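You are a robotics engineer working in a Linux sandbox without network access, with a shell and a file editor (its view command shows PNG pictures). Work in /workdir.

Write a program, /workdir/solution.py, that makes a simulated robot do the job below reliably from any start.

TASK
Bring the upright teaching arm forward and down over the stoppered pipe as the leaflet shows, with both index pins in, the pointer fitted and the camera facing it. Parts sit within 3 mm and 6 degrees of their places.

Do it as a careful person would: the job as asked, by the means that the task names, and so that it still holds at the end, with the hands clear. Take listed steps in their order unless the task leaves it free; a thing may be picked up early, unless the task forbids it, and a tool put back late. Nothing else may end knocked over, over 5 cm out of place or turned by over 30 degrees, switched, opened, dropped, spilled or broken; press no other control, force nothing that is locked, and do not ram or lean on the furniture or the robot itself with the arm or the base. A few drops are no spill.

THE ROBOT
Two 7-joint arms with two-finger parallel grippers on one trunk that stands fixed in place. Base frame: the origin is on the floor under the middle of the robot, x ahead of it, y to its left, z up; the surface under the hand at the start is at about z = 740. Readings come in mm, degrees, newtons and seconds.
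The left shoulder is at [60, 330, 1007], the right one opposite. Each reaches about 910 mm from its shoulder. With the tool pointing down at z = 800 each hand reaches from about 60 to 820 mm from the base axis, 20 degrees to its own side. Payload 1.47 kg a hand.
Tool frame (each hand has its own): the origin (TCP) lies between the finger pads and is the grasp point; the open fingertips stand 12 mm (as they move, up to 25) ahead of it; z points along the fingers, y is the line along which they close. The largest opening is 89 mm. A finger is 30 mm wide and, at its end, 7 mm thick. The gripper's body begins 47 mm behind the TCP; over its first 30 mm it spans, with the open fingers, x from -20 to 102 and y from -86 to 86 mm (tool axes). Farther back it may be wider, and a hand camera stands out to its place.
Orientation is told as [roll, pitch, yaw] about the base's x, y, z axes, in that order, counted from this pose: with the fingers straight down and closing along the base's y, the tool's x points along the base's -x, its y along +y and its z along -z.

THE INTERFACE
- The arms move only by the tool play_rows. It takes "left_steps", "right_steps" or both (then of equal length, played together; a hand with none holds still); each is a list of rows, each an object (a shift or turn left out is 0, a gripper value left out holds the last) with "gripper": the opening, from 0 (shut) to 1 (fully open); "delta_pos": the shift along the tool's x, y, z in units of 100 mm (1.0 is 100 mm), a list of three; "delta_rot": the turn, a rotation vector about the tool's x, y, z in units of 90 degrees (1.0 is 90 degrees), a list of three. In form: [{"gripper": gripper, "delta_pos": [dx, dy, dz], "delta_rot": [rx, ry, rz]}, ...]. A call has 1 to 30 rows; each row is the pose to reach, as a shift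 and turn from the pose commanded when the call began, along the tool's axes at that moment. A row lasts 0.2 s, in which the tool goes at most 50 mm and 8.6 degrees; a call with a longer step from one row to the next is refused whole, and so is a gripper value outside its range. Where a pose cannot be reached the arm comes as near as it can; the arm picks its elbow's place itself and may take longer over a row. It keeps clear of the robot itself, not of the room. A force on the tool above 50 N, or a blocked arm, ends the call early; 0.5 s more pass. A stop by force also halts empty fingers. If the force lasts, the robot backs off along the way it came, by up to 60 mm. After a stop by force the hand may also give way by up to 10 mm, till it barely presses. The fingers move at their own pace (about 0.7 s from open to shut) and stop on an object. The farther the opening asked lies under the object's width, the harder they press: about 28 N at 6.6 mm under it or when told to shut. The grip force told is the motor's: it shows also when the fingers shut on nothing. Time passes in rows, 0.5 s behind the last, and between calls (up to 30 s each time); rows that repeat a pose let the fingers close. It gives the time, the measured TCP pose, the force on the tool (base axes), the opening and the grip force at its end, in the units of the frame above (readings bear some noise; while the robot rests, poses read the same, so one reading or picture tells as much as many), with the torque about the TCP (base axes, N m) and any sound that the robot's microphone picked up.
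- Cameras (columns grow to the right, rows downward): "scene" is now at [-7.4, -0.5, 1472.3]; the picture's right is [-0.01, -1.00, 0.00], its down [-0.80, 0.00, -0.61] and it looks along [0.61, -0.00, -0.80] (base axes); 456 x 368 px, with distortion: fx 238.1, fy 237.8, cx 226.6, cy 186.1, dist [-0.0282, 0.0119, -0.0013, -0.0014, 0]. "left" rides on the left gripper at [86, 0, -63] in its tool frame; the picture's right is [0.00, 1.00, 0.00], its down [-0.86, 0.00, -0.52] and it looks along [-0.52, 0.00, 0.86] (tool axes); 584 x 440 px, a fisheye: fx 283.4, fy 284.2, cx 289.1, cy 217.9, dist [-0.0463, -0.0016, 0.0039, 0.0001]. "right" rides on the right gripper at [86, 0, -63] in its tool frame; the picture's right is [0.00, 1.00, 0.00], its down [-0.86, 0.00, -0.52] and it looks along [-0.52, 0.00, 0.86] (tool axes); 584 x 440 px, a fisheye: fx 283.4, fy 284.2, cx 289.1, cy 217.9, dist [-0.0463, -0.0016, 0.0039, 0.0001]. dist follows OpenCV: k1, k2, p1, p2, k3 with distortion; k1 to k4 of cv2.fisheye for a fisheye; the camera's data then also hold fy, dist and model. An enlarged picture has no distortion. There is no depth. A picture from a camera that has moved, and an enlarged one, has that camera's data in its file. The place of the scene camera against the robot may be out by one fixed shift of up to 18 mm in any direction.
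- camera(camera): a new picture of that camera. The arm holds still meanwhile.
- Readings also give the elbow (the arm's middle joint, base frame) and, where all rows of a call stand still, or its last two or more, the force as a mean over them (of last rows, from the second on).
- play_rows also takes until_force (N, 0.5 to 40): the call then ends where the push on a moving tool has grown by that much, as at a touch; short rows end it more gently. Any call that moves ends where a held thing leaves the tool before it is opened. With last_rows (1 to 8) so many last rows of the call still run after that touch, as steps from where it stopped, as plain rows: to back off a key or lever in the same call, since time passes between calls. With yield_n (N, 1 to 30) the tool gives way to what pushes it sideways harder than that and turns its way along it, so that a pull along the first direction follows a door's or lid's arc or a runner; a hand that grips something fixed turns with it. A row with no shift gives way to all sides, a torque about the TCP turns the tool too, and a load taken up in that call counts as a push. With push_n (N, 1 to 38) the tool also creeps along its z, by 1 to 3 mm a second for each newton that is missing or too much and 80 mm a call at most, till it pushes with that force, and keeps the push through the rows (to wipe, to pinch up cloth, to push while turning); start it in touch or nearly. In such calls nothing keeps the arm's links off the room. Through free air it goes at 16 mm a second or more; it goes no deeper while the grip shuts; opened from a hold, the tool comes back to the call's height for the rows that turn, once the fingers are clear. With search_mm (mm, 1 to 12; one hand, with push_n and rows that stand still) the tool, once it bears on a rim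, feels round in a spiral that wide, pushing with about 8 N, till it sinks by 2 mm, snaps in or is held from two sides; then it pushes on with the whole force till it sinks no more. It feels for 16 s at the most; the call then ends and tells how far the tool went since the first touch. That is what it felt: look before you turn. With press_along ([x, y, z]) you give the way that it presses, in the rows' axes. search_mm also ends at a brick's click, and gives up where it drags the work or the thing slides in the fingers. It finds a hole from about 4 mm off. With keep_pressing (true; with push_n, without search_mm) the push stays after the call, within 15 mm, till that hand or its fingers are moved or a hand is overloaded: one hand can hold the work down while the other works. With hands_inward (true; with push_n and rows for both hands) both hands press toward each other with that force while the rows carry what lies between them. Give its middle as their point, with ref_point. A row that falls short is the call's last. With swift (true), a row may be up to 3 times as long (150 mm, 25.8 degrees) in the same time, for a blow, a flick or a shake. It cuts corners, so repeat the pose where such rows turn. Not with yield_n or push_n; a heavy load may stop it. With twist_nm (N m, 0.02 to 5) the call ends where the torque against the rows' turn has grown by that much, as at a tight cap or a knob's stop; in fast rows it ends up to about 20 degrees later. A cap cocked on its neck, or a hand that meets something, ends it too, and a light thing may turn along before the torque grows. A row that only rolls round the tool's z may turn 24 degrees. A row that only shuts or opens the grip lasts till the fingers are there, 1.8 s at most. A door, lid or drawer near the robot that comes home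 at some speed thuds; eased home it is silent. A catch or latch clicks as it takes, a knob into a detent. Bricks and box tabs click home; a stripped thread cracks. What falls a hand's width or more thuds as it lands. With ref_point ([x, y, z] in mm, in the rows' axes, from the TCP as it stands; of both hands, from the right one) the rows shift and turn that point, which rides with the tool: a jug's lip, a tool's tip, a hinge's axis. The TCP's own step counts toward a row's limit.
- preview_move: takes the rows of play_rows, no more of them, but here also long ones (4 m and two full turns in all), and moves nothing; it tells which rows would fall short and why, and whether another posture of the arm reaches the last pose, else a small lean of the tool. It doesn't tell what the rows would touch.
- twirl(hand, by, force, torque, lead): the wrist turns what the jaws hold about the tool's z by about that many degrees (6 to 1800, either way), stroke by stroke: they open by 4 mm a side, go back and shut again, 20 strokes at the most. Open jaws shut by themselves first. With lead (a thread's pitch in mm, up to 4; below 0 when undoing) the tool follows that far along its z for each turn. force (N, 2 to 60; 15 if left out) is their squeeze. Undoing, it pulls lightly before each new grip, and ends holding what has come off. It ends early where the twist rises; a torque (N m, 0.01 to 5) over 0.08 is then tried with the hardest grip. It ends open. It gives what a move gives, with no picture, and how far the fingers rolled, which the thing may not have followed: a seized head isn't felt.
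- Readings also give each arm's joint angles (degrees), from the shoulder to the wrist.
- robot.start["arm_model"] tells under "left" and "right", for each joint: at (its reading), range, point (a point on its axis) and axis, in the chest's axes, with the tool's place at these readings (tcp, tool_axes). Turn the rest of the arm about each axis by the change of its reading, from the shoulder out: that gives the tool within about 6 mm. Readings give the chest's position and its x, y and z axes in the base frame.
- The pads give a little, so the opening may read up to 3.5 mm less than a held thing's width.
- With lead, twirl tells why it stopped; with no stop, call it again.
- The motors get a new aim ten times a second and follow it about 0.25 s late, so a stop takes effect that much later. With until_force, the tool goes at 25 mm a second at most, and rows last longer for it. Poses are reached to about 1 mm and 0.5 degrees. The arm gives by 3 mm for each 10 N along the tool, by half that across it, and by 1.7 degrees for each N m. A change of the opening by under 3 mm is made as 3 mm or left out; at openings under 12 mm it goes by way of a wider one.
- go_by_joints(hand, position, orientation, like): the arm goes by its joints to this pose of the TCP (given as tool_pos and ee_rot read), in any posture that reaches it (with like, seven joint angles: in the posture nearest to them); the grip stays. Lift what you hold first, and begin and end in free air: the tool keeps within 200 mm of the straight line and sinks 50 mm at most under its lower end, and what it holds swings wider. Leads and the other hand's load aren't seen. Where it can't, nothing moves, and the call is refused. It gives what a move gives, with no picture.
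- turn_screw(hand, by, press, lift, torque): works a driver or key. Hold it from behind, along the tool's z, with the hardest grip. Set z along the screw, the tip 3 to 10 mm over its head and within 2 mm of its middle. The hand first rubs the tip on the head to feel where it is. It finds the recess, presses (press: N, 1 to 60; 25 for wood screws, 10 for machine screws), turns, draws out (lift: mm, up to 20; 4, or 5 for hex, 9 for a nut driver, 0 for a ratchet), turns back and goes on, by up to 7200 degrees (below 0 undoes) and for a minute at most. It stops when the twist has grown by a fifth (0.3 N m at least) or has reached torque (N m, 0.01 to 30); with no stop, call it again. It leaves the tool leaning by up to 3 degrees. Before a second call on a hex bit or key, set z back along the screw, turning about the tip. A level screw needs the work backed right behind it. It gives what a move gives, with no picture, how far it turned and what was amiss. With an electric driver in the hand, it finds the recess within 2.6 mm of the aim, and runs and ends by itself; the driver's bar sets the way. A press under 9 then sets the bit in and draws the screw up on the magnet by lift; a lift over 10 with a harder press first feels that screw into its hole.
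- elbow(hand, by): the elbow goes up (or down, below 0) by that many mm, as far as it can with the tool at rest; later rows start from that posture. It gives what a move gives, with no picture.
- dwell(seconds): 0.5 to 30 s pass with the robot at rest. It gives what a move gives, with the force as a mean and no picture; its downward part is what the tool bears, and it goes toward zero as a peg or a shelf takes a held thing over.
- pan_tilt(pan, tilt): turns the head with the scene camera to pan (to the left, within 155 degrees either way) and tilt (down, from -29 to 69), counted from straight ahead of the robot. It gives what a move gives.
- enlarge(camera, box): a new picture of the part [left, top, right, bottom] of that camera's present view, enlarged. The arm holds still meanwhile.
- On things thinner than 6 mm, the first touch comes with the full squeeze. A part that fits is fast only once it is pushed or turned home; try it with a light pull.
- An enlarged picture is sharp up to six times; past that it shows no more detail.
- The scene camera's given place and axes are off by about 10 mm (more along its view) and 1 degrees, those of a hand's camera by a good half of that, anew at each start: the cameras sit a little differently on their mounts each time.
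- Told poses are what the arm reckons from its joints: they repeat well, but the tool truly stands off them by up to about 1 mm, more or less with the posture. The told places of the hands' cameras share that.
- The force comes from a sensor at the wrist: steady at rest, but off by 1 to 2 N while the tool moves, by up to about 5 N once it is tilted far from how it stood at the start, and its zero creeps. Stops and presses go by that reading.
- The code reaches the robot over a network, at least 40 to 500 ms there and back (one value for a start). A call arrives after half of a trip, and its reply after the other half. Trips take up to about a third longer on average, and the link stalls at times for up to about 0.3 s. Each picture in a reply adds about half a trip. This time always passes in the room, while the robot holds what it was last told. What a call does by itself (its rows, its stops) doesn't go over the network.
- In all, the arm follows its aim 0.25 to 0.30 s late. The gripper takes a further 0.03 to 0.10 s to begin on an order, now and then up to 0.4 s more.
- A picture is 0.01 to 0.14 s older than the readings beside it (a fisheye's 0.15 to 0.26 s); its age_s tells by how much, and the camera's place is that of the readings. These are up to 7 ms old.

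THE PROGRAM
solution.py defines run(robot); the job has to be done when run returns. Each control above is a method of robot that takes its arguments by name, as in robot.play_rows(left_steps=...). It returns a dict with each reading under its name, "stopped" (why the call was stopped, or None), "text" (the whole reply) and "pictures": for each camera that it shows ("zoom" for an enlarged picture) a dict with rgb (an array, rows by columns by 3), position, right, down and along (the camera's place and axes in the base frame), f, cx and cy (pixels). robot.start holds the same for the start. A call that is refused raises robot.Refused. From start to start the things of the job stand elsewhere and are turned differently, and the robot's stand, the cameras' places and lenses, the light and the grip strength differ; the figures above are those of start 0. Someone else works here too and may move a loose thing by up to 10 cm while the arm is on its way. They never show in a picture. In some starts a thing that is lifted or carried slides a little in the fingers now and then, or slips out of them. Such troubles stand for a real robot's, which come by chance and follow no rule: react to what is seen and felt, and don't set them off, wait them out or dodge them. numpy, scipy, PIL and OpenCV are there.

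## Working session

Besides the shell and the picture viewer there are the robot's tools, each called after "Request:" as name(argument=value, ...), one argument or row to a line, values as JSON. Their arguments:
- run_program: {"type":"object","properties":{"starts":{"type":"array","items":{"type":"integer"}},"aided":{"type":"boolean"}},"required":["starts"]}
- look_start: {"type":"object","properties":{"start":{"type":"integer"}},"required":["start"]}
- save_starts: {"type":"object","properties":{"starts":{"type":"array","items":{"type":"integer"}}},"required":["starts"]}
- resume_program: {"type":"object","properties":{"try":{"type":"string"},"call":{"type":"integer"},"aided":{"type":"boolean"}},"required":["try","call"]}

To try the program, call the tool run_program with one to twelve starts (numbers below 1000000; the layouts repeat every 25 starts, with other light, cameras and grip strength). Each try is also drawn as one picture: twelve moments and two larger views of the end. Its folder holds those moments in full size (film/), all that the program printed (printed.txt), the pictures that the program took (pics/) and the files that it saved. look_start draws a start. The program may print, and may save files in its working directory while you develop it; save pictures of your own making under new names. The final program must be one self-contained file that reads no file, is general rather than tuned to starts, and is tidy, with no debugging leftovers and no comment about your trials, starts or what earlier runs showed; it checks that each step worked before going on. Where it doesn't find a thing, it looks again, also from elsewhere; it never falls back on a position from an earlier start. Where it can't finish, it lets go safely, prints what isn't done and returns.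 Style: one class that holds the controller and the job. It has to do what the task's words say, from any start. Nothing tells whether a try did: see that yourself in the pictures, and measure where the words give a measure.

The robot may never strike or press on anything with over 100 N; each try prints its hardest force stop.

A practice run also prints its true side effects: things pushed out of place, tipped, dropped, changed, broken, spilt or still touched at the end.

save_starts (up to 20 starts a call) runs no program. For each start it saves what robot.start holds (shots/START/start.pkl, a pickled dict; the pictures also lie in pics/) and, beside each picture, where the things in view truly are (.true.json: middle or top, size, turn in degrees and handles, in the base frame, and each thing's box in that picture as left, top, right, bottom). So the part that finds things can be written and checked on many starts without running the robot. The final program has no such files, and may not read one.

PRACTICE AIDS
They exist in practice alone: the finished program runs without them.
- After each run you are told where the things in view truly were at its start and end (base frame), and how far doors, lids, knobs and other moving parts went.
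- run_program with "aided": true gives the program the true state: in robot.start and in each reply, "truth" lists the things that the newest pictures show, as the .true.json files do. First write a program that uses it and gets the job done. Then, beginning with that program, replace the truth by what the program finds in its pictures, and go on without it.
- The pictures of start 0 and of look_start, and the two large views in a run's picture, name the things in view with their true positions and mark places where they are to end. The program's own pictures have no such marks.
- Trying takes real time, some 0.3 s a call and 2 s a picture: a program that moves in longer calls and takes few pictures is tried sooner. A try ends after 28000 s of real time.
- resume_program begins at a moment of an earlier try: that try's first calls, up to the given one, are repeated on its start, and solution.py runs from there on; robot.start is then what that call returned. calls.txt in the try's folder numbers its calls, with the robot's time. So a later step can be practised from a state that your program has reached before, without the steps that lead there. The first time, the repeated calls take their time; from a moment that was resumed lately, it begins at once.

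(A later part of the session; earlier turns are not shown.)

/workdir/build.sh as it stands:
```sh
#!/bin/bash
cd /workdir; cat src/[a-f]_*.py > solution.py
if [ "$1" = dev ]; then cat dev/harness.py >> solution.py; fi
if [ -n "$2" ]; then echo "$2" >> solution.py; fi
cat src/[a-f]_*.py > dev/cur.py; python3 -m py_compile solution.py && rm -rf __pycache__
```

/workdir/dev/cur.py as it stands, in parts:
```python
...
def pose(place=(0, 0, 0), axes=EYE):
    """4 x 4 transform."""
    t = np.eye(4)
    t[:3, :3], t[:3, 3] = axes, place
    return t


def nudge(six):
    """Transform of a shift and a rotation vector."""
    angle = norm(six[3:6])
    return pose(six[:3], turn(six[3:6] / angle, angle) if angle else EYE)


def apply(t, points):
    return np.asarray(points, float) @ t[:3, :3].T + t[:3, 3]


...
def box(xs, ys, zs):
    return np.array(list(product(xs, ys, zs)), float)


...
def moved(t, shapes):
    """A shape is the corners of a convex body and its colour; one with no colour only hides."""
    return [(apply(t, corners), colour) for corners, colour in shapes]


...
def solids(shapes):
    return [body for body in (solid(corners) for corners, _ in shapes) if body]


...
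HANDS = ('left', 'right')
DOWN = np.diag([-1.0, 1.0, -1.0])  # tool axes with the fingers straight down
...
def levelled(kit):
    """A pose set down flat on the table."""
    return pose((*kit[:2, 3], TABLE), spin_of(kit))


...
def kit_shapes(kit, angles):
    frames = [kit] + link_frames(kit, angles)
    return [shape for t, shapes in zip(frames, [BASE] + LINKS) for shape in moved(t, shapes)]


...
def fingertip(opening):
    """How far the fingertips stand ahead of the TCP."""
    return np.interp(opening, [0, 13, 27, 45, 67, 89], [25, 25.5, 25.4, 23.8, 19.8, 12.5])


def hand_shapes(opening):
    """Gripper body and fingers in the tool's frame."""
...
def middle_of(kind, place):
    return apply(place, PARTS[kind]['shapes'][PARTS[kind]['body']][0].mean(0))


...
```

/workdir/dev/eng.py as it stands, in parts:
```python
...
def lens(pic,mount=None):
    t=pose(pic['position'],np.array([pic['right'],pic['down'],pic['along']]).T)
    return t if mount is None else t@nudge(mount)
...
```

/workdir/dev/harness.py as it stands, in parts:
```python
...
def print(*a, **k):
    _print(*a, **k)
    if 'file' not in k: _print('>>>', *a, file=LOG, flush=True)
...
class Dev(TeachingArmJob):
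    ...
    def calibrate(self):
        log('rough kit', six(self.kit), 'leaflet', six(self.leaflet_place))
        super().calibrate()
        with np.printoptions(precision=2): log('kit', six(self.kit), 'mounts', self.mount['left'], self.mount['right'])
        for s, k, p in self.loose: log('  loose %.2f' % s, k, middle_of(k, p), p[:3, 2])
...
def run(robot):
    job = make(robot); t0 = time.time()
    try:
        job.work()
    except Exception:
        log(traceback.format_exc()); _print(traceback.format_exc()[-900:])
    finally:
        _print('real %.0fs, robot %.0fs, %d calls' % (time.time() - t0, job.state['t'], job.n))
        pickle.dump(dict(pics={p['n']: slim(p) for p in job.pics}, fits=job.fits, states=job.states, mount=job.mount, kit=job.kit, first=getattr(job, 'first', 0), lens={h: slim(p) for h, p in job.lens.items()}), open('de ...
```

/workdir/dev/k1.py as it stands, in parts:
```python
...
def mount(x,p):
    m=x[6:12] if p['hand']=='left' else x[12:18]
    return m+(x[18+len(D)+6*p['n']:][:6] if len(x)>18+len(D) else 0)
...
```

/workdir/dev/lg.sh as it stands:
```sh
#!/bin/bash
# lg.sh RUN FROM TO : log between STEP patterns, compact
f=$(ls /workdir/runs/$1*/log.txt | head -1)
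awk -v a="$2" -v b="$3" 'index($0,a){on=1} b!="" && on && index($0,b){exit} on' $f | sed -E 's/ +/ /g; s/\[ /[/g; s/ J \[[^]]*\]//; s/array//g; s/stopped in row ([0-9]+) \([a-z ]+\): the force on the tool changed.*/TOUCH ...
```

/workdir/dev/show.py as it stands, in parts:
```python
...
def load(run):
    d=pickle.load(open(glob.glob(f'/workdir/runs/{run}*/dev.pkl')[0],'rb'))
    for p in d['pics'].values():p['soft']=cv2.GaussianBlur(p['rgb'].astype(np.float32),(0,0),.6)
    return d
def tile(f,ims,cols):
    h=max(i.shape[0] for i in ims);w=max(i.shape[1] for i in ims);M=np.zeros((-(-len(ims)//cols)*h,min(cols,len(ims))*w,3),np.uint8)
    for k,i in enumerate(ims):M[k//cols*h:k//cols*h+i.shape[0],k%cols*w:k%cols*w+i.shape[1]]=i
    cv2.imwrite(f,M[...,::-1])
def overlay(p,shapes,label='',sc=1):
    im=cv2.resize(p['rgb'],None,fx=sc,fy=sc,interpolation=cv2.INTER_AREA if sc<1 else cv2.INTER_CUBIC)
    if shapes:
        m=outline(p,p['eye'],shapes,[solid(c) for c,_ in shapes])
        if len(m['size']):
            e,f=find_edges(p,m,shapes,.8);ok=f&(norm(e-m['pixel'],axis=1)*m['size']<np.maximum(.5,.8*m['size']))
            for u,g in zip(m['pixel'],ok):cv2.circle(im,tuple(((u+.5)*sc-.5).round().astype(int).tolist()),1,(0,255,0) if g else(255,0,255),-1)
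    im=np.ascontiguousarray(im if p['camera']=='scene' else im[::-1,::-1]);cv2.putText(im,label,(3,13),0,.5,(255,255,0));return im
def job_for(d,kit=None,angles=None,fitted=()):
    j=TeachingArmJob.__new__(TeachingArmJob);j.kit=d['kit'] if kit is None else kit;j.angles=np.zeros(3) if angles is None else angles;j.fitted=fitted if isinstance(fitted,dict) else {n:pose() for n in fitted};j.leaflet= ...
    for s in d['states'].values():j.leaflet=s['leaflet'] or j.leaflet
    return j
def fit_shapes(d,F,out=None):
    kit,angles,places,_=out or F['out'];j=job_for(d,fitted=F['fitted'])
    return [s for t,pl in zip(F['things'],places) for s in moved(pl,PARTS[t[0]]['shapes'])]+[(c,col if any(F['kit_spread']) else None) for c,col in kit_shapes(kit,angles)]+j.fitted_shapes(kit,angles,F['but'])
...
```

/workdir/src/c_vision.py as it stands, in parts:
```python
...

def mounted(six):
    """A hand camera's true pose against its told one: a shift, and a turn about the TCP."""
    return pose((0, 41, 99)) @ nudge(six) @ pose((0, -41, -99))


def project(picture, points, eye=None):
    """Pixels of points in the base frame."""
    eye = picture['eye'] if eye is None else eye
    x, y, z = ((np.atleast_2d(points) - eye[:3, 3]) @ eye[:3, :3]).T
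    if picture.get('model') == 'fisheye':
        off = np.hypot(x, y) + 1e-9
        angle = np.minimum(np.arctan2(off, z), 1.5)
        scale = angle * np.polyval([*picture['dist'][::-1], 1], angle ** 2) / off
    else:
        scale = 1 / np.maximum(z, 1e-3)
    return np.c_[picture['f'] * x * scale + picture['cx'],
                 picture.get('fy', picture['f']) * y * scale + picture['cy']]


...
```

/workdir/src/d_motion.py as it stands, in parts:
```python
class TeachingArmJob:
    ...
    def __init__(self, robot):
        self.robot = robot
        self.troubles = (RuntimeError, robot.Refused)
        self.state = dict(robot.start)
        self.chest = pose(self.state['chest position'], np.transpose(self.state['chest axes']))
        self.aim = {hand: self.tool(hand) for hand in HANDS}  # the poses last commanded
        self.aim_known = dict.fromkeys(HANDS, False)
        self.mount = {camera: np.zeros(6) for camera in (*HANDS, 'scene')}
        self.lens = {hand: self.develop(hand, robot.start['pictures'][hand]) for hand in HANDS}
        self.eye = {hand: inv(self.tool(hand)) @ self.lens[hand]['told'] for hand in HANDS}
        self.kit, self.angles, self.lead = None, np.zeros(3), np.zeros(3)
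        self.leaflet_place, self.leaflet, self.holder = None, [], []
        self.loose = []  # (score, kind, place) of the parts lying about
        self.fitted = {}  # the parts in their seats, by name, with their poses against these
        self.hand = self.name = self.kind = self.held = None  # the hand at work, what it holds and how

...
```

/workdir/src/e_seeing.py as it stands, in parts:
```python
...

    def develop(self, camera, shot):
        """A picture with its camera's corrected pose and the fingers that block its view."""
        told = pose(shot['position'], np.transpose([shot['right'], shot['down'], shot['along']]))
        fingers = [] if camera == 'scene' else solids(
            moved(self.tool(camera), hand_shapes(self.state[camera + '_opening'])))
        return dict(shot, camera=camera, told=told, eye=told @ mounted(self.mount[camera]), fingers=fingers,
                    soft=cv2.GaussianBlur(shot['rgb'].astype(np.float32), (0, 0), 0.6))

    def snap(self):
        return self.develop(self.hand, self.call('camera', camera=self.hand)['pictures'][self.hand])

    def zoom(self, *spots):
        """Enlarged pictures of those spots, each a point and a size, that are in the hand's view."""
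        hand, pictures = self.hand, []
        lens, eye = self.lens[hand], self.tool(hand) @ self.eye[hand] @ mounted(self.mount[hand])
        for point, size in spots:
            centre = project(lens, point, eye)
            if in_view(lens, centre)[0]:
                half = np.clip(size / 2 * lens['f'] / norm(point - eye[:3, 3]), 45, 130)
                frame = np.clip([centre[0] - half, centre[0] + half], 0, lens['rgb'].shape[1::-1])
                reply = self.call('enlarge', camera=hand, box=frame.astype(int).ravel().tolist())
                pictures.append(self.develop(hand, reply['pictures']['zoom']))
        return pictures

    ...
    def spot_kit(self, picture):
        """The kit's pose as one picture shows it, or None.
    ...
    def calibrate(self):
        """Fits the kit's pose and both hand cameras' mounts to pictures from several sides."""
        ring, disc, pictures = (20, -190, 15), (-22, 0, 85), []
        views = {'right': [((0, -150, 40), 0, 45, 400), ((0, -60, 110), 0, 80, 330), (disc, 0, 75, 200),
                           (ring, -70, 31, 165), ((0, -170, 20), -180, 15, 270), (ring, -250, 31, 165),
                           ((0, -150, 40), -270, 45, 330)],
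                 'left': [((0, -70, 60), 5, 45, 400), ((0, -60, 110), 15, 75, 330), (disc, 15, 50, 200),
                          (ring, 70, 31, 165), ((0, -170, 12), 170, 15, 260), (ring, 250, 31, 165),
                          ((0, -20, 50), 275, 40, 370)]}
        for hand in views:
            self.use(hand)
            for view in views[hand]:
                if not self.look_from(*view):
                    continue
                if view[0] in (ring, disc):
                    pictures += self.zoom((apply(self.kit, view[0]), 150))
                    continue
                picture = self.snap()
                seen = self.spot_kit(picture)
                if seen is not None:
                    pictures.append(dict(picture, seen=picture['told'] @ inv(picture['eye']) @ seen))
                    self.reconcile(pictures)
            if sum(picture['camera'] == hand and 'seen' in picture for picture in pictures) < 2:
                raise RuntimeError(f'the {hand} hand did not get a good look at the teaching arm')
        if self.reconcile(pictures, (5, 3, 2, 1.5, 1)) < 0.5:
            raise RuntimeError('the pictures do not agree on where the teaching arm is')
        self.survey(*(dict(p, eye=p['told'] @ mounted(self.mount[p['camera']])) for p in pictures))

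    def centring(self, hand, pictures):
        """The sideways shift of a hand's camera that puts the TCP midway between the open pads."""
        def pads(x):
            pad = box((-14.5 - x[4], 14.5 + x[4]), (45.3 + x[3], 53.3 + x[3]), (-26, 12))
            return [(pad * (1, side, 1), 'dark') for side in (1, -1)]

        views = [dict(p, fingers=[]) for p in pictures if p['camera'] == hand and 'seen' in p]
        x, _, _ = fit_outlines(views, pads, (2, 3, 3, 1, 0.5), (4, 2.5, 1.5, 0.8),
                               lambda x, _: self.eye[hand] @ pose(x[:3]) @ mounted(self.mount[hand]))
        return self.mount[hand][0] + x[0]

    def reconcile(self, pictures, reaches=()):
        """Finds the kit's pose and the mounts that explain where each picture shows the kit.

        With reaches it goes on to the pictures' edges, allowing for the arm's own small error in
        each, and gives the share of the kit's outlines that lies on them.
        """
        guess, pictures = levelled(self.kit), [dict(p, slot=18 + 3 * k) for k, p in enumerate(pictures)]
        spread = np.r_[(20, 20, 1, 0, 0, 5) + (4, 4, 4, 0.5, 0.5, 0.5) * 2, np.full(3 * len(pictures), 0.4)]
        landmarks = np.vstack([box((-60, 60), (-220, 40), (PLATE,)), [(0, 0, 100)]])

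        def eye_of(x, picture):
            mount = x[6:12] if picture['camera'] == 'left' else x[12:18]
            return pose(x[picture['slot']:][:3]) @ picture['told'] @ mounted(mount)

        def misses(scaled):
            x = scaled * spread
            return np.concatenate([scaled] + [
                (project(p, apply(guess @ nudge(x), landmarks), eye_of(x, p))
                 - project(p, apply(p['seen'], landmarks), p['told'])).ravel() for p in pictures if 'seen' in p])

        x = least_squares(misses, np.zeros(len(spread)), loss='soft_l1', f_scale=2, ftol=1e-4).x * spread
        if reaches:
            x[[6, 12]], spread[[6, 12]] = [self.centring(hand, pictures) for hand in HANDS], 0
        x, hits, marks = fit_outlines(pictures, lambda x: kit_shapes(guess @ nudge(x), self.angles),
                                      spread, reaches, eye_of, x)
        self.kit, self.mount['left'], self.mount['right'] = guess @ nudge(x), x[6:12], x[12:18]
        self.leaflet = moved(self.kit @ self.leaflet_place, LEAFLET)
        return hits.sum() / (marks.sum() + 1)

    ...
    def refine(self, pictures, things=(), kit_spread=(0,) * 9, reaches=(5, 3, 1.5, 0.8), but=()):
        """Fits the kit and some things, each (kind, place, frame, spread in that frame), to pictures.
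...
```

```bash
cd /workdir && dev/lg.sh 019 "rough" "" | grep -v "^ #" | head -120
```

```text
rough kit [619.8 61.7 740. 0. 0. -1.6] leaflet [115. -174. 0. 0. 0. 0.]
kit [624.1 60.87 739.4 0. 0. 0.15] mounts [0.96 -2.82 0.2 0.05 0.45 0.02] [0.35 0.16 -1.73 -0.11 1.06 -0.45]
 loose 0.77 camera [491.2 -152.7 750.4] [1. -0.3 0. ]
 loose 0.74 pin [457.2 -19.9 747.6] [-0.9 -0.5 0. ]
 loose 0.67 pin [473.7 -82.7 747.6] [-0.9 -0.5 0. ]
 loose 0.72 pointer [609.8 -316.2 837.4] [0. 0. 1.]
 loose 0.65 pointer [601.5 -311.5 752.3] [-1. -0.3 0.1]
 loose 0.72 pipe [656.7 249.2 757.5] [0. 0. 1.]
 loose 0.73 stopper [620. 190. 751.9] [0. 0. 1.]
STEP install pipe call 35
 pick pipe left (([0.9, -0.5, -0. ]), 0, np.int64(53)) 25.0s
 fit0 examine [37] ['pipe', ([0.4, 1.6, 0. , -0.3, 0.1, 0. ])] share [90.2 0. ]
 examine pipe (([655.9, 249.3, 757.6]), ([0., 0., 1.]), ([-0., 1., -0.])) TRUE [([654.0, 252.0, 758.0], -10.0, 0)]
 fit1 sight [44] ['pipe', ([-0.2, 3.1, 0.7, 0.3, -0.4, -0.8])] share [81.6 0. ]
 pick pipe left (([1. , -0.3, -0. ]), 0, np.int64(53)) 4.2s
 fit2 examine [52] ['pipe', ([0.2, 1.8, 0. , -0.4, -0. , 0. ])] share [85.5 0. ]
 examine pipe (([383.8, 101.5, 757.6]), ([-0., 0., 1.]), ([0., 1., -0.])) TRUE [([382.0, 102.0, 758.0], -13.0, 0)]
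 fit3 sight [59] ['pipe', ([-0.4, 2.6, -0.3, 0.3, -1.1, 0.2])] share [91.6 0. ]
 pick pipe right (([0., 1., 0.]), 0, np.int64(53)) 9.4s
>>> Trying again: no clear route for the left hand.
 pick pipe right (([0., 1., 0.]), 0, np.int64(53)) 9.4s
>>> Trying again: no clear route for the left hand.
 pick pipe right (([0., 1., 0.]), 0, np.int64(53)) 9.2s
>>> Trying again: no clear route for the left hand.
 pick pipe right (([0., 1., 0.]), 0, np.int64(53)) 9.1s
>>> Trying again: no clear route for the left hand.
 pick pipe right (([0., 1., 0.]), 0, np.int64(53)) 9.0s
>>> Trying again: no clear route for the left hand.
 pick pipe right (([0., 1., 0.]), 0, np.int64(53)) 9.4s
>>> Giving up: no clear route for the left hand. Not done: pipe, stopper, upper arm, forearm, wrist, joint angles, shoulder pin, elbow pin, pointer, camera.
>>> The hand could not be taken clear: no clear route for the left hand.
```

```bash
cd /workdir && cut -c1-200 runs/019*/log.txt | sed -E 's/ +/ /g' | sed -n 1,60p | grep '^ #' | cut -c1-150; python3 - <<'E'
import sys;sys.path.insert(0,'/workdir/dev')
from show import *
d=load('019')
ns=[n for n,p in d['pics'].items() if 6<n<36]
ims=[]
for n in ns:
    p=d['pics'][n];p['eye']=p['told']@mounted(d['mount'][p['camera']])
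    ims.append(overlay(p,kit_shapes(d['kit'],np.zeros(3)),str(n),.6))
for k in (1,3):
    F=d['fits'][k];ims+=[overlay(d['pics'][n],fit_shapes(d,F),f'f{k}',.6) for n in F['pics']]
tile('/workdir/m.png',ims,5)
E
```

```text
 #1 t2 pl l 6 [ 319.8 349.5 1079.7] [ 0. 0. -0.] F [ 0.2 0. -0.1] op 88.8 J [32, -48, -22, 133, -16, 92, -164] 
 #2 t4 go l 0 [ 320.2 350.2 1080.1] [-0. -0. -0.] F [-0.6 0. 0.1] op 88.8 J [62, -61, -35, 131, -30, 102, -144] 
 #3 t6 pl r 8 [ 319.6 -389.8 1079.7] [ 0. -0. 0.] F [ 0. -0.2 0.1] op 88.8 J [48, -57, -34, 131, -28, 99, -157] 
 #4 t7 go r 0 [ 319.7 -389.6 1080.1] [ 0. -0. 0.] F [ 0.1 -0.1 0.3] op 88.8 J [59, -63, -37, 130, -34, 105, -149] 
 #7 t13 pl r 11 [ 429.4 -83.9 1022. ] [ 0. -14. -2.] F [ 0.3 -0.3 -0.1] op 88.8 J [82, -20, -40, 126, -26, 62, -124] 
 #9 t16 pl r 7 [402.8 -1.4 929.7] [ 0. -49. -1.] F [ 0.2 -0.1 0. ] op 88.8 J [75, -7, -19, 141, -76, 43, -64] 
 #11 t18 pl r 6 [515.1 57.3 889.6] [ 0. -44. -1.] F [ 0.2 -0.5 0. ] op 88.8 J [70, 19, -25, 119, -64, 26, -77] 
 #13 t23 pl r 17 [ 642.9 -132.4 833.2] [ 0. -0. -70.] F [-0.2 -0.2 0.1] op 88.8 J [31, 37, -15, 89, 11, 56, -97] 
 #15 t27 pl r 16 [ 630.9 -111.2 937.3] [ -0. 16. 180.] F [ 0.1 -0.3 0.1] op 88.8 J [58, 23, -41, 103, 13, 45, 14] 
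 #17 t31 pl r 11 [ 644.7 -128.5 833.3] [ 0. 0. 110.] F [ 0.1 -0.2 0. ] op 88.8 J [52, 46, -45, 86, 35, 62, 70] 
 #19 t34 pl r 7 [ 624.9 -225.6 972.1] [ -0. -14. 90.] F [ 0.2 -0.2 -0.2] op 88.8 J [46, 27, -51, 92, 36, 75, 77] 
 #21 t40 pl r 21 [ 436.8 -326.7 1039. ] [ -1. 5. -103.] F [0.3 0.2 0.4] op 88.8 J [56, -32, -47, 125, -18, 78, -59] 
 #22 t44 pl r 15 [ 320.1 -390. 1080.1] [ 0. -0. -0.] F [ 0.1 0.1 -0.2] op 88.8 J [67, -68, -38, 129, -37, 109, -143] 
 #23 t44 go r 0 [ 320.1 -390.1 1080.2] [ 0. -0. -0.] F [ 0.1 -0.2 0. ] op 88.8 J [66, -68, -38, 130, -37, 109, -144] 
 #24 t48 pl l 12 [ 439.9 -23.9 1039.8] [ 0. -14. 5.] F [ 0.4 -0.4 -0.5] op 88.8 J [81, 1, -34, 107, -12, 64, -123] 
 #26 t51 pl l 6 [418.1 -53.1 947.2] [ -0. -44. 15.] F [ 0.2 0.4 -0.8] op 88.8 J [87, 7, -27, 122, -52, 53, -71] 
 #28 t54 pl l 7 [551.6 48.6 919.8] [ -0. -19. 15.] F [ 0.3 0.1 -0.1] op 88.8 J [65, 15, -33, 114, -9, 41, -125] 
 #30 t59 pl l 21 [ 627.2 -110.8 917.9] [ -0. 16. 170.] F [ 0.2 0.5 -0.6] op 88.8 J [67, 52, -47, 67, 32, 60, 15] 
 #31 t60 pl l 1 [ 627.2 -110.6 918. ] [ -0. 16. 170.] F [ 0.2 0.4 -0.3] op 88.8 J [67, 52, -47, 67, 32, 60, 15] 
 #33 t67 pl l 21 [ 433.5 184.5 1022.7] [ -0. -9. -85.] F [ 0.4 -0.1 -0.1] op 88.8 J [132, 32, -128, 125, 35, 78, 87] 
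 #34 t69 pl l 7 [ 612.1 184.7 1022.5] [ -0. -9. -85.] F [0.1 0.2 0. ] op 88.8 J [141, -30, -114, 88, -20, 75, 122] 
 #36 t101 pl l 7 [656.8 248.9 843.5] [ 0. 0. -120.] F [-0.1 0. 0.1] op 52.8 J [147, -48, -124, 91, -42, 65, 92] 
 #38 t103 pl l 3 [655.1 249.2 823.8] [ 0. 0. -120.] F [0. 0.1 0.2] op 52.8 J [147, -49, -125, 92, -44, 63, 93] 
 #39 t106 pl l 13 {'until_force': 6} [655.1 249.3 778.2] [ 0. 0. -120.] F [-0.1 0.3 0. ] op 52.8 J [148, -53, -128, 92, -47, 59, 95] 
 #40 t108 pl l 1 [655.8 249.3 778.7] [ 0. 0. -120.] F [0.1 0.1 0.1] op 36.0 J [148, -53, -128, 92, -47, 59, 95] 
 #41 t109 pl l 1 [655.8 249.3 778.7] [ 0. 0. -120.] F [0.1 0. 0.1] op 30.4 J [148, -53, -128, 92, -47, 59, 95] 
 #42 t111 pl l 8 [655.4 248.9 833.5] [ 0. 0. -120.] F [-0.1 0.4 0. ] op 30.4 J [146, -49, -124, 91, -44, 64, 93] 
 #43 t120 pl l 10 [383.9 100. 800.5] [ 0. 0. -120.] F [-0.2 0.1 -0.1] op 30.4 J [135, -23, -102, 142, -38, 40, 123] 
 #45 t122 pl l 4 [380.6 101.7 785.3] [ 1. 1. -121.] F [-0.1 0.1 0. ] op 30.4 J [139, -24, -107, 143, -41, 37, 125] 
 #46 t125 pl l 14 {'until_force': 2.5} [380.9 102. 778.9] [ 1. 1. -121.] F [ 0. -0.1 0.1] op 30.4 J [141, -24, -109, 143, -42, 36, 126] stopped in row
 #47 t126 pl l 1 [380.9 102. 778.9] [ 1. 1. -121.] F [-0.1 0.1 0.2] op 35.6 J [141, -24, -109, 143, -42, 36, 126] 
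 #48 t127 pl l 1 [380.9 102. 778.9] [ 1. 1. -121.] F [-0.1 -0.1 0.4] op 55.5 J [141, -24, -109, 143, -42, 36, 126] 
 #49 t130 pl l 8 [380.2 101. 844. ] [ 1. 1. -121.] F [0.2 0.2 0.2] op 55.5 J [119, -23, -83, 141, -33, 46, 120] 
 #50 t135 pl l 4 [384.4 99.6 843.8] [ -0. 0. -105.] F [0.2 0. 0.1] op 52.8 J [120, -19, -84, 141, -28, 45, 131] 
 #51 t136 go l 0 [383.7 99.8 843.5] [ -0. 0. -105.] F [0.3 0.1 0.5] op 52.8 J [118, -15, -82, 141, -22, 43, 128] 
 #53 t138 pl l 3 [384. 101.5 823.4] [ -0. 0. -105.] F [-0.1 0.6 0.4] op 52.8 J [128, -13, -93, 142, -21, 39, 126] 
 #54 t142 pl l 13 {'until_force': 6} [383.8 101.4 778.6] [ -0. 0. -105.] F [0.1 0.3 0.3] op 52.8 J [148, -19, -116, 143, -33, 33, 134] 
 #55 t143 pl l 1 [383.6 101.5 778.5] [ -0. 0. -105.] F [0.3 0.3 0.4] op 35.6 J [148, -19, -116, 143, -33, 33, 134] 
 #56 t144 pl l 1 [383.6 101.5 778.6] [ -0. 0. -105.] F [0. 0.4 0.5] op 32.0 J [148, -19, -116, 143, -33, 33, 134] 
 #57 t147 pl l 8 [383.7 101.6 833.2] [ -0. 0. -105.] F [0.3 0.2 0. ] op 32.0 J [121, -12, -86, 142, -18, 40, 124] 
 #58 t152 pl l 14 [383.8 100. 800.8] [ -0. 0. -105.] F [0. 0.1 0.3] op 32.0 J [143, -14, -109, 143, -23, 35, 128] 
```

View /workdir/m.png

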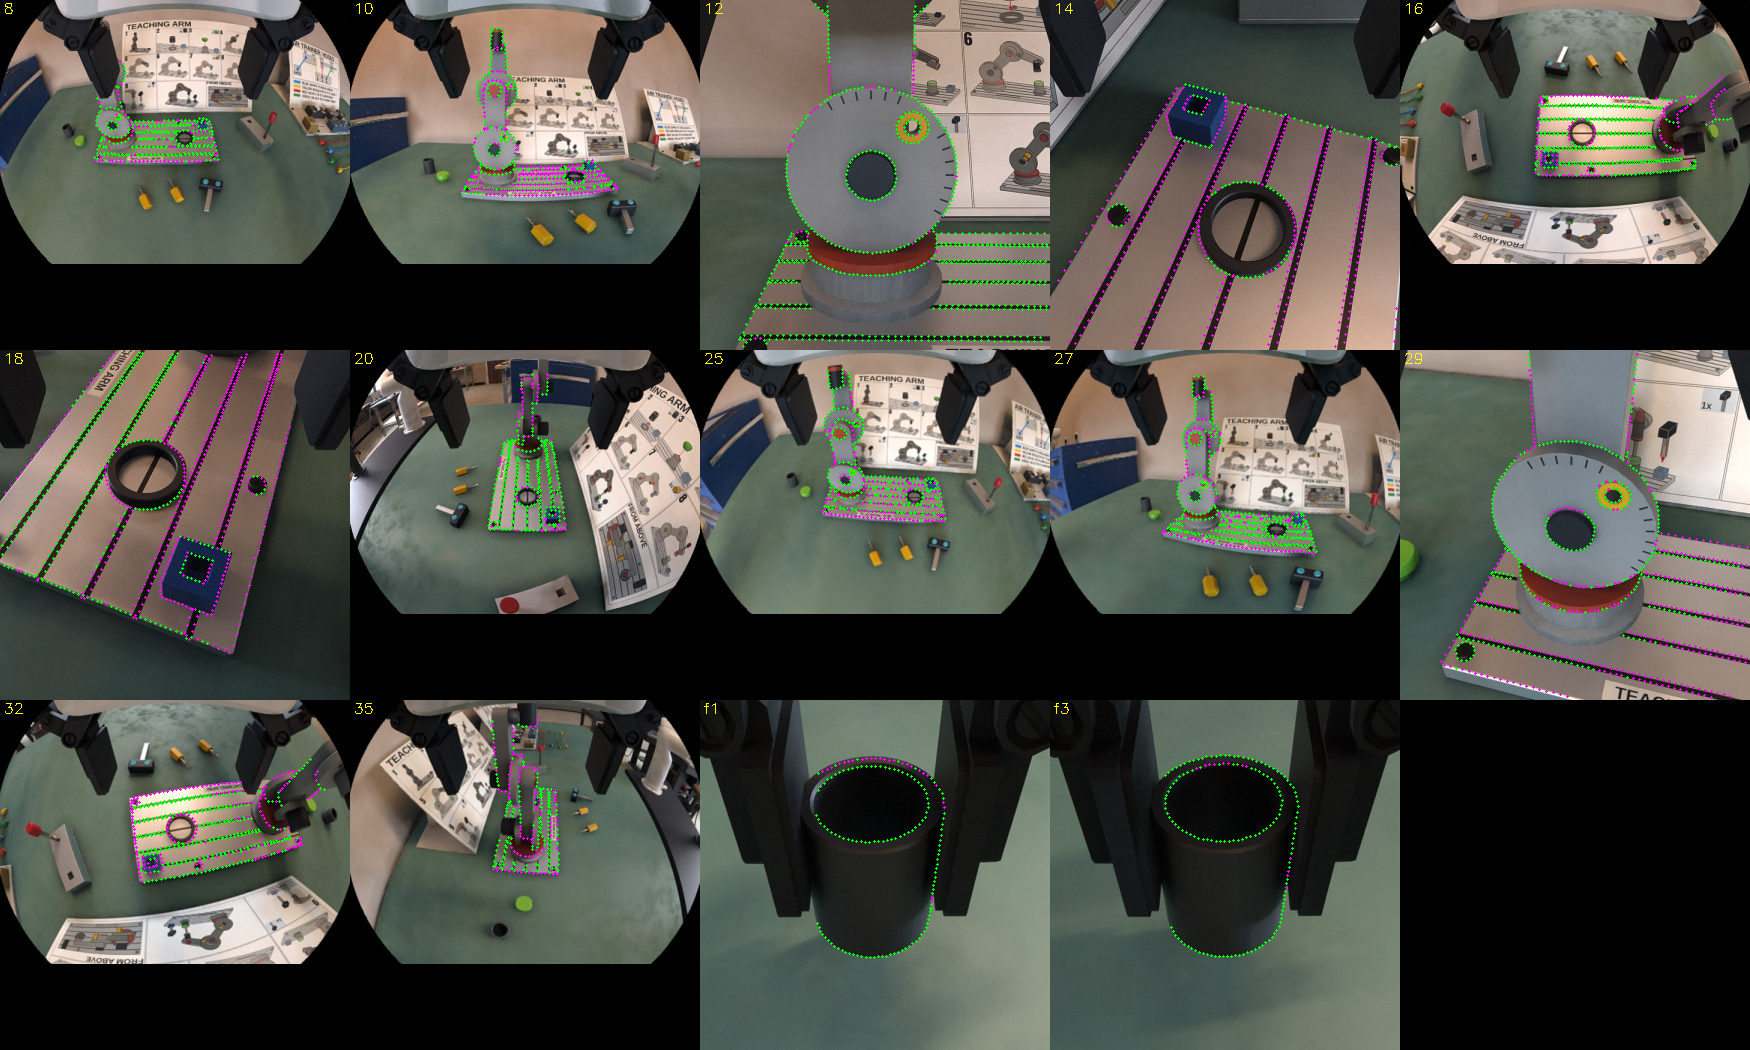

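```bash
cd /workdir && python3 - <<'E'
import sys;sys.path.insert(0,'/workdir/dev')
from show import *
d=load('019');ims=[]
for n in (25,27,32,35,37,44,52,59):
    p=d['pics'][n];p['eye']=p['told']@mounted(d['mount'][p['camera']]);p['fingers']=[]
    h=p['opening']/2;t=fingertip(2*h)
    pad=box((-14.5,14.5),(h+.8,h+8.8),(t-38.5,t-.5))
    im=overlay(p,moved(p['tool'],[(pad*(1,s,1),'dark') for s in(1,-1)]),str(n),1.5 if 'model' in p else .8)
    ims.append(im[:330,200:667] if 'model' in p else im)
tile('/workdir/m.png',ims,4)
E
```

```text
(no output)
```

View /workdir/m.png

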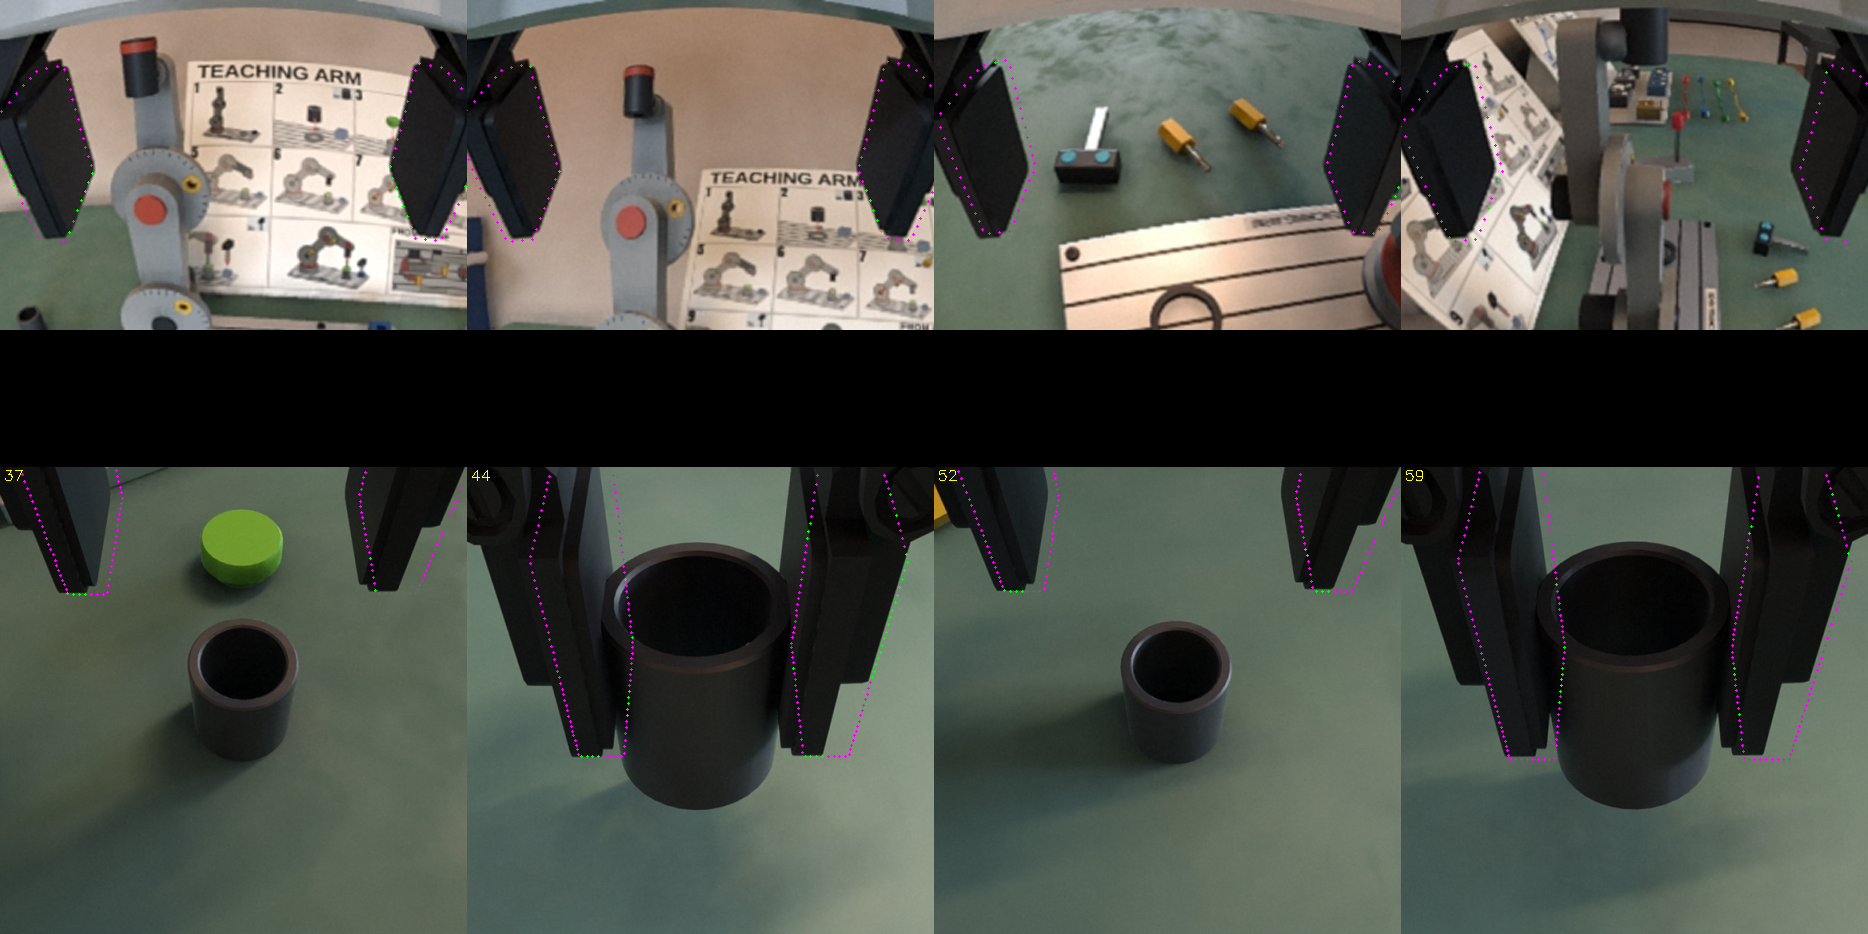

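```bash
cd /workdir && python3 - <<'E'
import sys;sys.path.insert(0,'/workdir/dev')
from show import *
for run in ('019','014'):
  d=load(run)
  for n,p in d['pics'].items():
    if p['camera']=='scene' or n>62:continue
    e=inv(p['tool'])@p['told']
    print(run,n,p['camera'],e[:3,3],Rotation.from_matrix(e[:3,:3]).as_euler('xyz',degrees=True),'tool',Rotation.from_matrix(p['tool'][:3,:3]@DOWN).as_euler('xyz',degrees=True).round(),p['position'],p['along'])
E
```

```text
019 0 right [ 84.59   1.1  -62.75] [-31.04   0.01  89.96] tool [ 0. -0.  0.] [ 282.6 -135.9 1198.7] [ 0.52  0.   -0.86]
019 8 right [ 84.78   1.11 -61.89] [-31.03   0.04  89.98] tool [  0. -14.  -2.] [ 332.1  -79.9 1061.2] [ 0.71 -0.02 -0.7 ]
019 10 right [ 85.67   1.04 -61.51] [-30.99  -0.05  90.04] tool [  0. -49.  -1.] [300.2   1.  905.4] [ 0.98 -0.01 -0.17]
019 12 right [ 85.42   1.22 -61.61] [-31.1    0.12  89.99] tool [  0. -44.  -1.] [410.9  59.4 874.4] [ 0.97 -0.01 -0.26]
019 14 right [ 86.87   1.67 -62.55] [-31.08  -0.06  90.  ] tool [  0.  -0. -70.] [615.3 -49.9 895.6] [ 0.17 -0.49 -0.86]
019 16 right [ 87.58  -1.48 -62.37] [-31.21  -0.05  89.99] tool [ -0.  16. 180.] [ 697.9 -110.3 1021.4] [-0.26  0.   -0.96]
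019 18 right [ 85.93  -2.05 -62.5 ] [-31.17   0.03  89.96] tool [  0.   0. 110.] [ 675.8 -208.4  896.1] [-0.18  0.48 -0.86]
019 20 right [ 84.89  -1.58 -62.17] [-31.19   0.12  90.02] tool [ -0. -14.  90.] [ 626.2 -322.8 1012.4] [ 0.    0.71 -0.71]
019 25 left [ 85.19  -1.05 -63.78] [-31.12  -0.02  90.12] tool [  0. -14.   5.] [ 342.2  -33.5 1080.9] [ 0.71  0.06 -0.7 ]
019 27 left [ 84.37  -1.18 -63.01] [-31.07   0.08  90.05] tool [ -0. -44.  15.] [317.4 -81.  934.1] [ 0.93  0.25 -0.26]
019 29 left [ 84.98  -1.21 -63.42] [-31.07   0.06  90.06] tool [ -0. -19.  15.] [454.3  21.5 952.1] [ 0.74  0.2  -0.64]
019 32 left [ 88.37   0.6  -63.9 ] [-31.23  -0.03  89.95] tool [ -0.  16. 170.] [ 693.2 -123.2 1003.9] [-0.26  0.05 -0.97]
019 35 left [ 84.79   1.66 -63.65] [-31.11  -0.03  90.  ] tool [ -0.  -9. -85.] [ 605.7  278.2 1072.1] [ 0.05 -0.64 -0.76]
019 37 left [ 86.09   1.89 -64.34] [-31.13  -0.11  89.98] tool [   0.    0. -120.] [701.1 322.6 908. ] [-0.26 -0.45 -0.86]
019 44 left [ 86.47   1.98 -64.09] [-31.16  -0.1   89.96] tool [   0.    0. -120.] [428.3 173.7 865.2] [-0.25 -0.44 -0.86]
019 52 left [ 85.97   1.75 -64.2 ] [-31.08  -0.06  89.93] tool [  -0.    0. -105.] [407.6 182.4 907.7] [-0.13 -0.5  -0.86]
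019 59 left [ 85.74   1.78 -64.11] [-31.17  -0.09  89.96] tool [  -0.    0. -105.] [407.7 181.9 865.5] [-0.13 -0.49 -0.86]
014 0 right [ 86.3  -1.7 -62.6] [-31.2    0.03  89.97] tool [0. 0. 0.] [ 361.6 -117.9 1099.2] [ 0.52  0.   -0.86]
014 8 right [ 86.38  -1.29 -62.76] [-31.2    0.02  90.01] tool [ -0. -14.  -1.] [ 345.6   22.2 1062. ] [ 0.71 -0.02 -0.7 ]
014 10 right [ 86.7   -1.22 -62.93] [-31.2   -0.03  90.02] tool [ -0. -49.   0.] [300.7  86.2 906.8] [ 0.98  0.   -0.18]
014 12 right [ 85.05  -0.75 -62.65] [-31.12   0.03  89.93] tool [ -0.   0. -70.] [616.1  36.7 896.7] [ 0.17 -0.49 -0.86]
014 14 right [ 85.72   1.39 -62.78] [-31.09  -0.08  89.92] tool [  0.  16. 180.] [ 692.6  -16.5 1020.8] [-0.26  0.   -0.97]
014 16 right [ 87.46   0.9  -62.6 ] [-31.14  -0.05  89.94] tool [  0.  -0. 110.] [ 670.6 -113.4  895.6] [-0.18  0.48 -0.86]
014 18 right [ 87.51   0.55 -62.91] [-31.18  -0.06  89.94] tool [ -0. -14.  90.] [ 621.1 -226.8 1012.7] [-0.    0.71 -0.7 ]
014 23 left [ 87.42  -0.07 -64.15] [-31.21  -0.04  89.96] tool [ -0. -14.   5.] [ 339.1   62.9 1082.1] [ 0.71  0.07 -0.7 ]
014 25 left [ 86.64   0.   -64.63] [-31.22   0.02  89.97] tool [ -0. -44.  15.] [313.9  15.2 935.7] [ 0.93  0.25 -0.26]
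014 27 left [ 86.76   1.06 -63.7 ] [-31.18   0.02  89.96] tool [-0.  0. 70.] [ 612.9 -110.3  896.2] [ 0.18  0.49 -0.86]
014 29 left [ 85.26   0.75 -64.06] [-31.11  -0.07  89.94] tool [  0.  16. 170.] [ 687.4  -22.8 1002.7] [-0.25  0.04 -0.97]
014 31 left [ 85.45  -1.27 -63.9 ] [-31.1    0.05  89.96] tool [  -0.    0. -110.] [669.5  43.4 895.8] [-0.18 -0.49 -0.86]
014 33 left [ 85.41  -0.92 -63.8 ] [-31.13   0.03  90.02] tool [   0.    0. -105.] [481.8 273.  908.7] [-0.13 -0.5  -0.86]
014 41 left [ 85.17  -1.11 -63.9 ] [-31.06   0.03  89.92] tool [   0.    0. -120.] [663.6  70.9 885.7] [-0.25 -0.45 -0.86]
014 43 left [ 85.38  -1.11 -63.97] [-31.08   0.08  89.95] tool [   0.    1. -120.] [663.4  68.7 876.4] [-0.25 -0.44 -0.86]
014 50 left [ 85.39  -0.63 -63.87] [-31.09  -0.02  90.  ] tool [   0.    1. -120.] [663.3  68.9 906.4] [-0.25 -0.44 -0.86]
014 54 left [ 85.25  -1.1  -63.86] [-31.14  -0.01  89.94] tool [   0.   -0. -120.] [702.8 359.2 902.3] [-0.26 -0.45 -0.85]
014 62 left [ 85.26  -0.85 -64.06] [-31.11   0.    89.96] tool [   0.    0. -120.] [663.7  69.8 908. ] [-0.25 -0.44 -0.86]
```

```bash
cd /workdir && python3 - <<'E'
def rep(a,b,n=1):
    global s
    assert s.count(a)>=1,a
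    s=s.replace(a,b)
p='src/c_vision.py';s=open(p).read()
a=s.index("def mounted(");b=s.index("def project(picture")
s=s[:a]+'''def told_pose(shot):
    return pose(shot['position'], np.transpose([shot['right'], shot['down'], shot['along']]))


'''+s[b:]
open(p,'w').write(s)
p='src/d_motion.py';s=open(p).read()
a=s.index("        self.mount = {");b=s.index("        self.kit, self.angles, self.lead")
s=s[:a]+'''        self.lens = {hand: robot.start['pictures'][hand] for hand in HANDS}
        self.told_eye = {hand: inv(self.tool(hand)) @ told_pose(self.lens[hand]) for hand in HANDS}
        self.eye = dict(self.told_eye)  # each hand's camera in its tool's frame, as calibrated
'''+s[b:]
open(p,'w').write(s)
p='src/e_seeing.py';s=open(p).read()
a=s.index("    def develop(");b=s.index("    def snap(")
s=s[:a]+'''    def develop(self, camera, shot):
        """A picture with its camera's pose and the fingers that block its view."""
        picture = dict(shot, camera=camera, soft=cv2.GaussianBlur(shot['rgb'].astype(np.float32), (0, 0), 0.6))
        if camera == 'scene':
            return dict(picture, eye=told_pose(shot), fingers=[])
        tool = self.tool(camera)
        return dict(picture, tool=tool, eye=tool @ self.eye[camera],
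                    fingers=solids(moved(tool, hand_shapes(self.state[camera + '_opening']))))

'''+s[b:]
rep("self.eye[hand] @ mounted(self.mount[hand])\n","self.eye[hand]\n")
rep("seen=picture['told'] @ inv(picture['eye']) @ seen","seen=seen")
rep("eye=p['told'] @ mounted(self.mount[p['camera']])","eye=p['tool'] @ self.eye[p['camera']]")
rep('''lambda x, _: self.eye[hand] @ pose(x[:3]) @ mounted(self.mount[hand]))
        return self.mount[hand][0] + x[0]''','''lambda x, _: pose(x[:3]) @ self.eye[hand])
        return (self.eye[hand] @ inv(self.told_eye[hand]))[1, 3] + x[1]''')
rep("(2, 3, 3, 1, 0.5)","(3, 2, 3, 1, 0.5)")
rep('''            mount = x[6:12] if picture['camera'] == 'left' else x[12:18]
            return pose(x[picture['slot']:][:3]) @ picture['told'] @ mounted(mount)''','''            return pose(x[picture['slot']:][:3]) @ picture['tool'] @ mount_of(x, picture['camera'])''')
rep('''        def eye_of(x, picture):''','''        def mount_of(x, hand):
            return nudge(x[6 + 6 * HANDS.index(hand):]) @ self.told_eye[hand]

        def eye_of(x, picture):''')
rep("landmarks), p['told']))","landmarks)))")
rep("x[[6, 12]], spread[[6, 12]]","x[[7, 13]], spread[[7, 13]]")
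rep("self.kit, self.mount['left'], self.mount['right'] = guess @ nudge(x), x[6:12], x[12:18]","self.kit, self.eye = guess @ nudge(x), {hand: mount_of(x, hand) for hand in HANDS}\n        self.dbg = x")
open(p,'w').write(s)
p='dev/harness.py';s=open(p).read()
rep("self.mount['left'], self.mount['right'])","*(six(self.eye[h] @ inv(self.told_eye[h])) for h in HANDS))")
rep("mount=job.mount","eye=job.eye, told_eye=job.told_eye")
open(p,'w').write(s)
E
cat > dev/t_cal.py <<'E'
import sys,time;sys.path.insert(0,'/workdir/dev')
from show import *
def six(t): return np.r_[t[:3, 3], Rotation.from_matrix(t[:3, :3]).as_rotvec(degrees=True)]
def recal(run,verbose=False):
    d=load(run);j=job_for(d);j.kit=None;last=sorted(d['states'])[1]
    j.told_eye={h:[inv(p['tool'])@told_pose(p) for p in d['pics'].values() if p['camera']==h][0] for h in HANDS};j.eye=dict(j.told_eye)
    j.kit=levelled(j.spot_kit(d['pics'][6]));j.leaflet_place=pose((140,-126,0));S=[]
    for n,p in d['pics'].items():
        if 6<n<=last:
            p['eye']=p['tool']@j.eye[p['camera']]
            if p.get('model')!='fisheye':S.append(p);continue
            seen=j.spot_kit(p)
            if seen is None:print(n,'none');continue
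            S.append(dict(p,seen=seen));sh=j.reconcile(S)
    t0=time.time();print(run,'%.2f'%j.reconcile(S,(5,3,2,1.5,1)),j.kit[:3,3],'%.2f'%(j.kit[1,0]*57.3),*(six(j.eye[h]@inv(j.told_eye[h])) for h in HANDS),'%.1fs'%(time.time()-t0))
    if verbose:
        for k,p in enumerate(S):print('  ',p['camera'],p['n'],j.dbg[18+3*k:][:3],'told-tool',told_pose(p)[:3,3]-apply(p['tool'],(86,0,-63)))
    for p in d['pics'].values():
        if p['camera']!='scene':p['eye']=p['tool']@j.eye[p['camera']]
    d['kit']=j.kit;return d,j
if __name__=='__main__':
    for r in sys.argv[1:]:
        d,j=recal(r,True)
        for F in d['fits']:
            if F['who']=='sight' and F['things'][0][0] in('pipe','stopper'):
                p=d['pics'][F['pics'][0]];t=F['things'][0];_,_,(pl,),sh=j.refine([p],[t]);print('  in hand',t[0],apply(inv(p['tool']),middle_of(t[0],pl)),sh)
E
./build.sh dev; python3 dev/t_cal.py 019 014
```

```text
019 0.83 [622.86  60.15 739.75] 0.07 [ 3.19  1.1   1.04 -0.48  0.07 -0.23] [ 2.3   0.32 -1.82 -0.49 -0.18 -0.81] 1.2s
   right 8 [ 0.    0.06 -0.  ] told-tool [ 1.48  1.07 -0.78]
   right 10 [ 0.04 -0.17  0.01] told-tool [ 1.36  1.03 -0.73]
   right 12 [-0.13 -0.07 -0.13] told-tool [ 1.4   1.21 -0.59]
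   right 14 [-0.47  0.33 -0.07] told-tool [ 1.29  1.38 -0.45]
   right 16 [-0.54  0.09  0.13] told-tool [ 1.7   1.47 -0.16]
   right 18 [ 0.33  0.17 -0.21] told-tool [ 1.9   0.76 -0.5 ]
   right 20 [-0.34  0.06  0.07] told-tool [ 1.58  1.27 -0.54]
   left 25 [ 0.01 -0.13 -0.  ] told-tool [ 0.68 -0.99  0.95]
   left 27 [0.04 0.03 0.17] told-tool [ 1.43 -0.84  1.14]
   left 29 [ 0.31 -0.3   0.09] told-tool [ 1.11 -0.96  0.73]
   left 32 [ 0.36 -0.15  0.01] told-tool [ 1.89 -0.95  1.52]
   left 35 [ 0.4   0.08 -0.02] told-tool [ 1.75 -0.95  0.83]
  in hand pipe [ 0.2   0.05 20.68] [np.float64(0.875), np.float64(0.0)]
  in hand pipe [ 0.12  0.04 20.62] [np.float64(0.915), np.float64(0.0)]
014 0.82 [622.49 160.37 739.66] 0.23 [ 4.19 -0.03 -2.42  0.09  0.68  0.23] [ 5.27  8.66 -2.94 -0.98 -0.03 -0.32] 1.1s
   right 8 [-0.09  0.06 -0.06] told-tool [-0.34 -1.29 -0.32]
   right 10 [0.03 0.13 0.19] told-tool [-0.41 -1.22 -0.57]
   right 12 [ 0.17  0.24 -0.08] told-tool [-0.39 -1.15 -0.35]
   right 14 [-0.22  0.04  0.03] told-tool [-0.21 -1.39 -0.29]
   right 16 [ 0.31 -0.06 -0.08] told-tool [-0.34 -1.68 -0.4 ]
   right 18 [0.04 0.01 0.03] told-tool [-0.54 -1.44 -0.45]
   left 23 [-0.09 -0.11 -0.12] told-tool [-1.64 -0.22  0.78]
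   left 25 [-0.02  0.15  0.06] told-tool [-1.54 -0.41  0.72]
   left 27 [-0.05 -0.12 -0.35] told-tool [-1.26 -0.36  0.7 ]
   left 29 [-0.09 -0.22  0.06] told-tool [-1.12 -0.57  0.81]
   left 31 [ 0.01 -0.13  0.36] told-tool [-1.38 -0.09  0.9 ]
  in hand pipe [ 0.81 -0.   21.6 ] [np.float64(0.8985507246376812), np.float64(0.0)]
  in hand pipe [ 0.85  0.   21.56] [np.float64(0.8985507246376812), np.float64(0.0)]
  in hand pipe [ 0.77  0.01 21.63] [np.float64(0.8933333333333333), np.float64(0.0)]
  in hand pipe [ 0.83  0.01 21.56] [np.float64(0.8866666666666667), np.float64(0.0)]
  in hand stopper [ 0.5  -0.01 21.75] [np.float64(0.7631578947368421), np.float64(0.0)]
  in hand stopper [ 0.9   0.   21.13] [np.float64(0.6455696202531646), np.float64(0.0)]
  in hand stopper [ 0.3  -0.09 22.01] [np.float64(0.8271604938271605), np.float64(0.0)]
  in hand stopper [ 0.93 -0.05 21.12] [np.float64(0.75), np.float64(0.0)]
```

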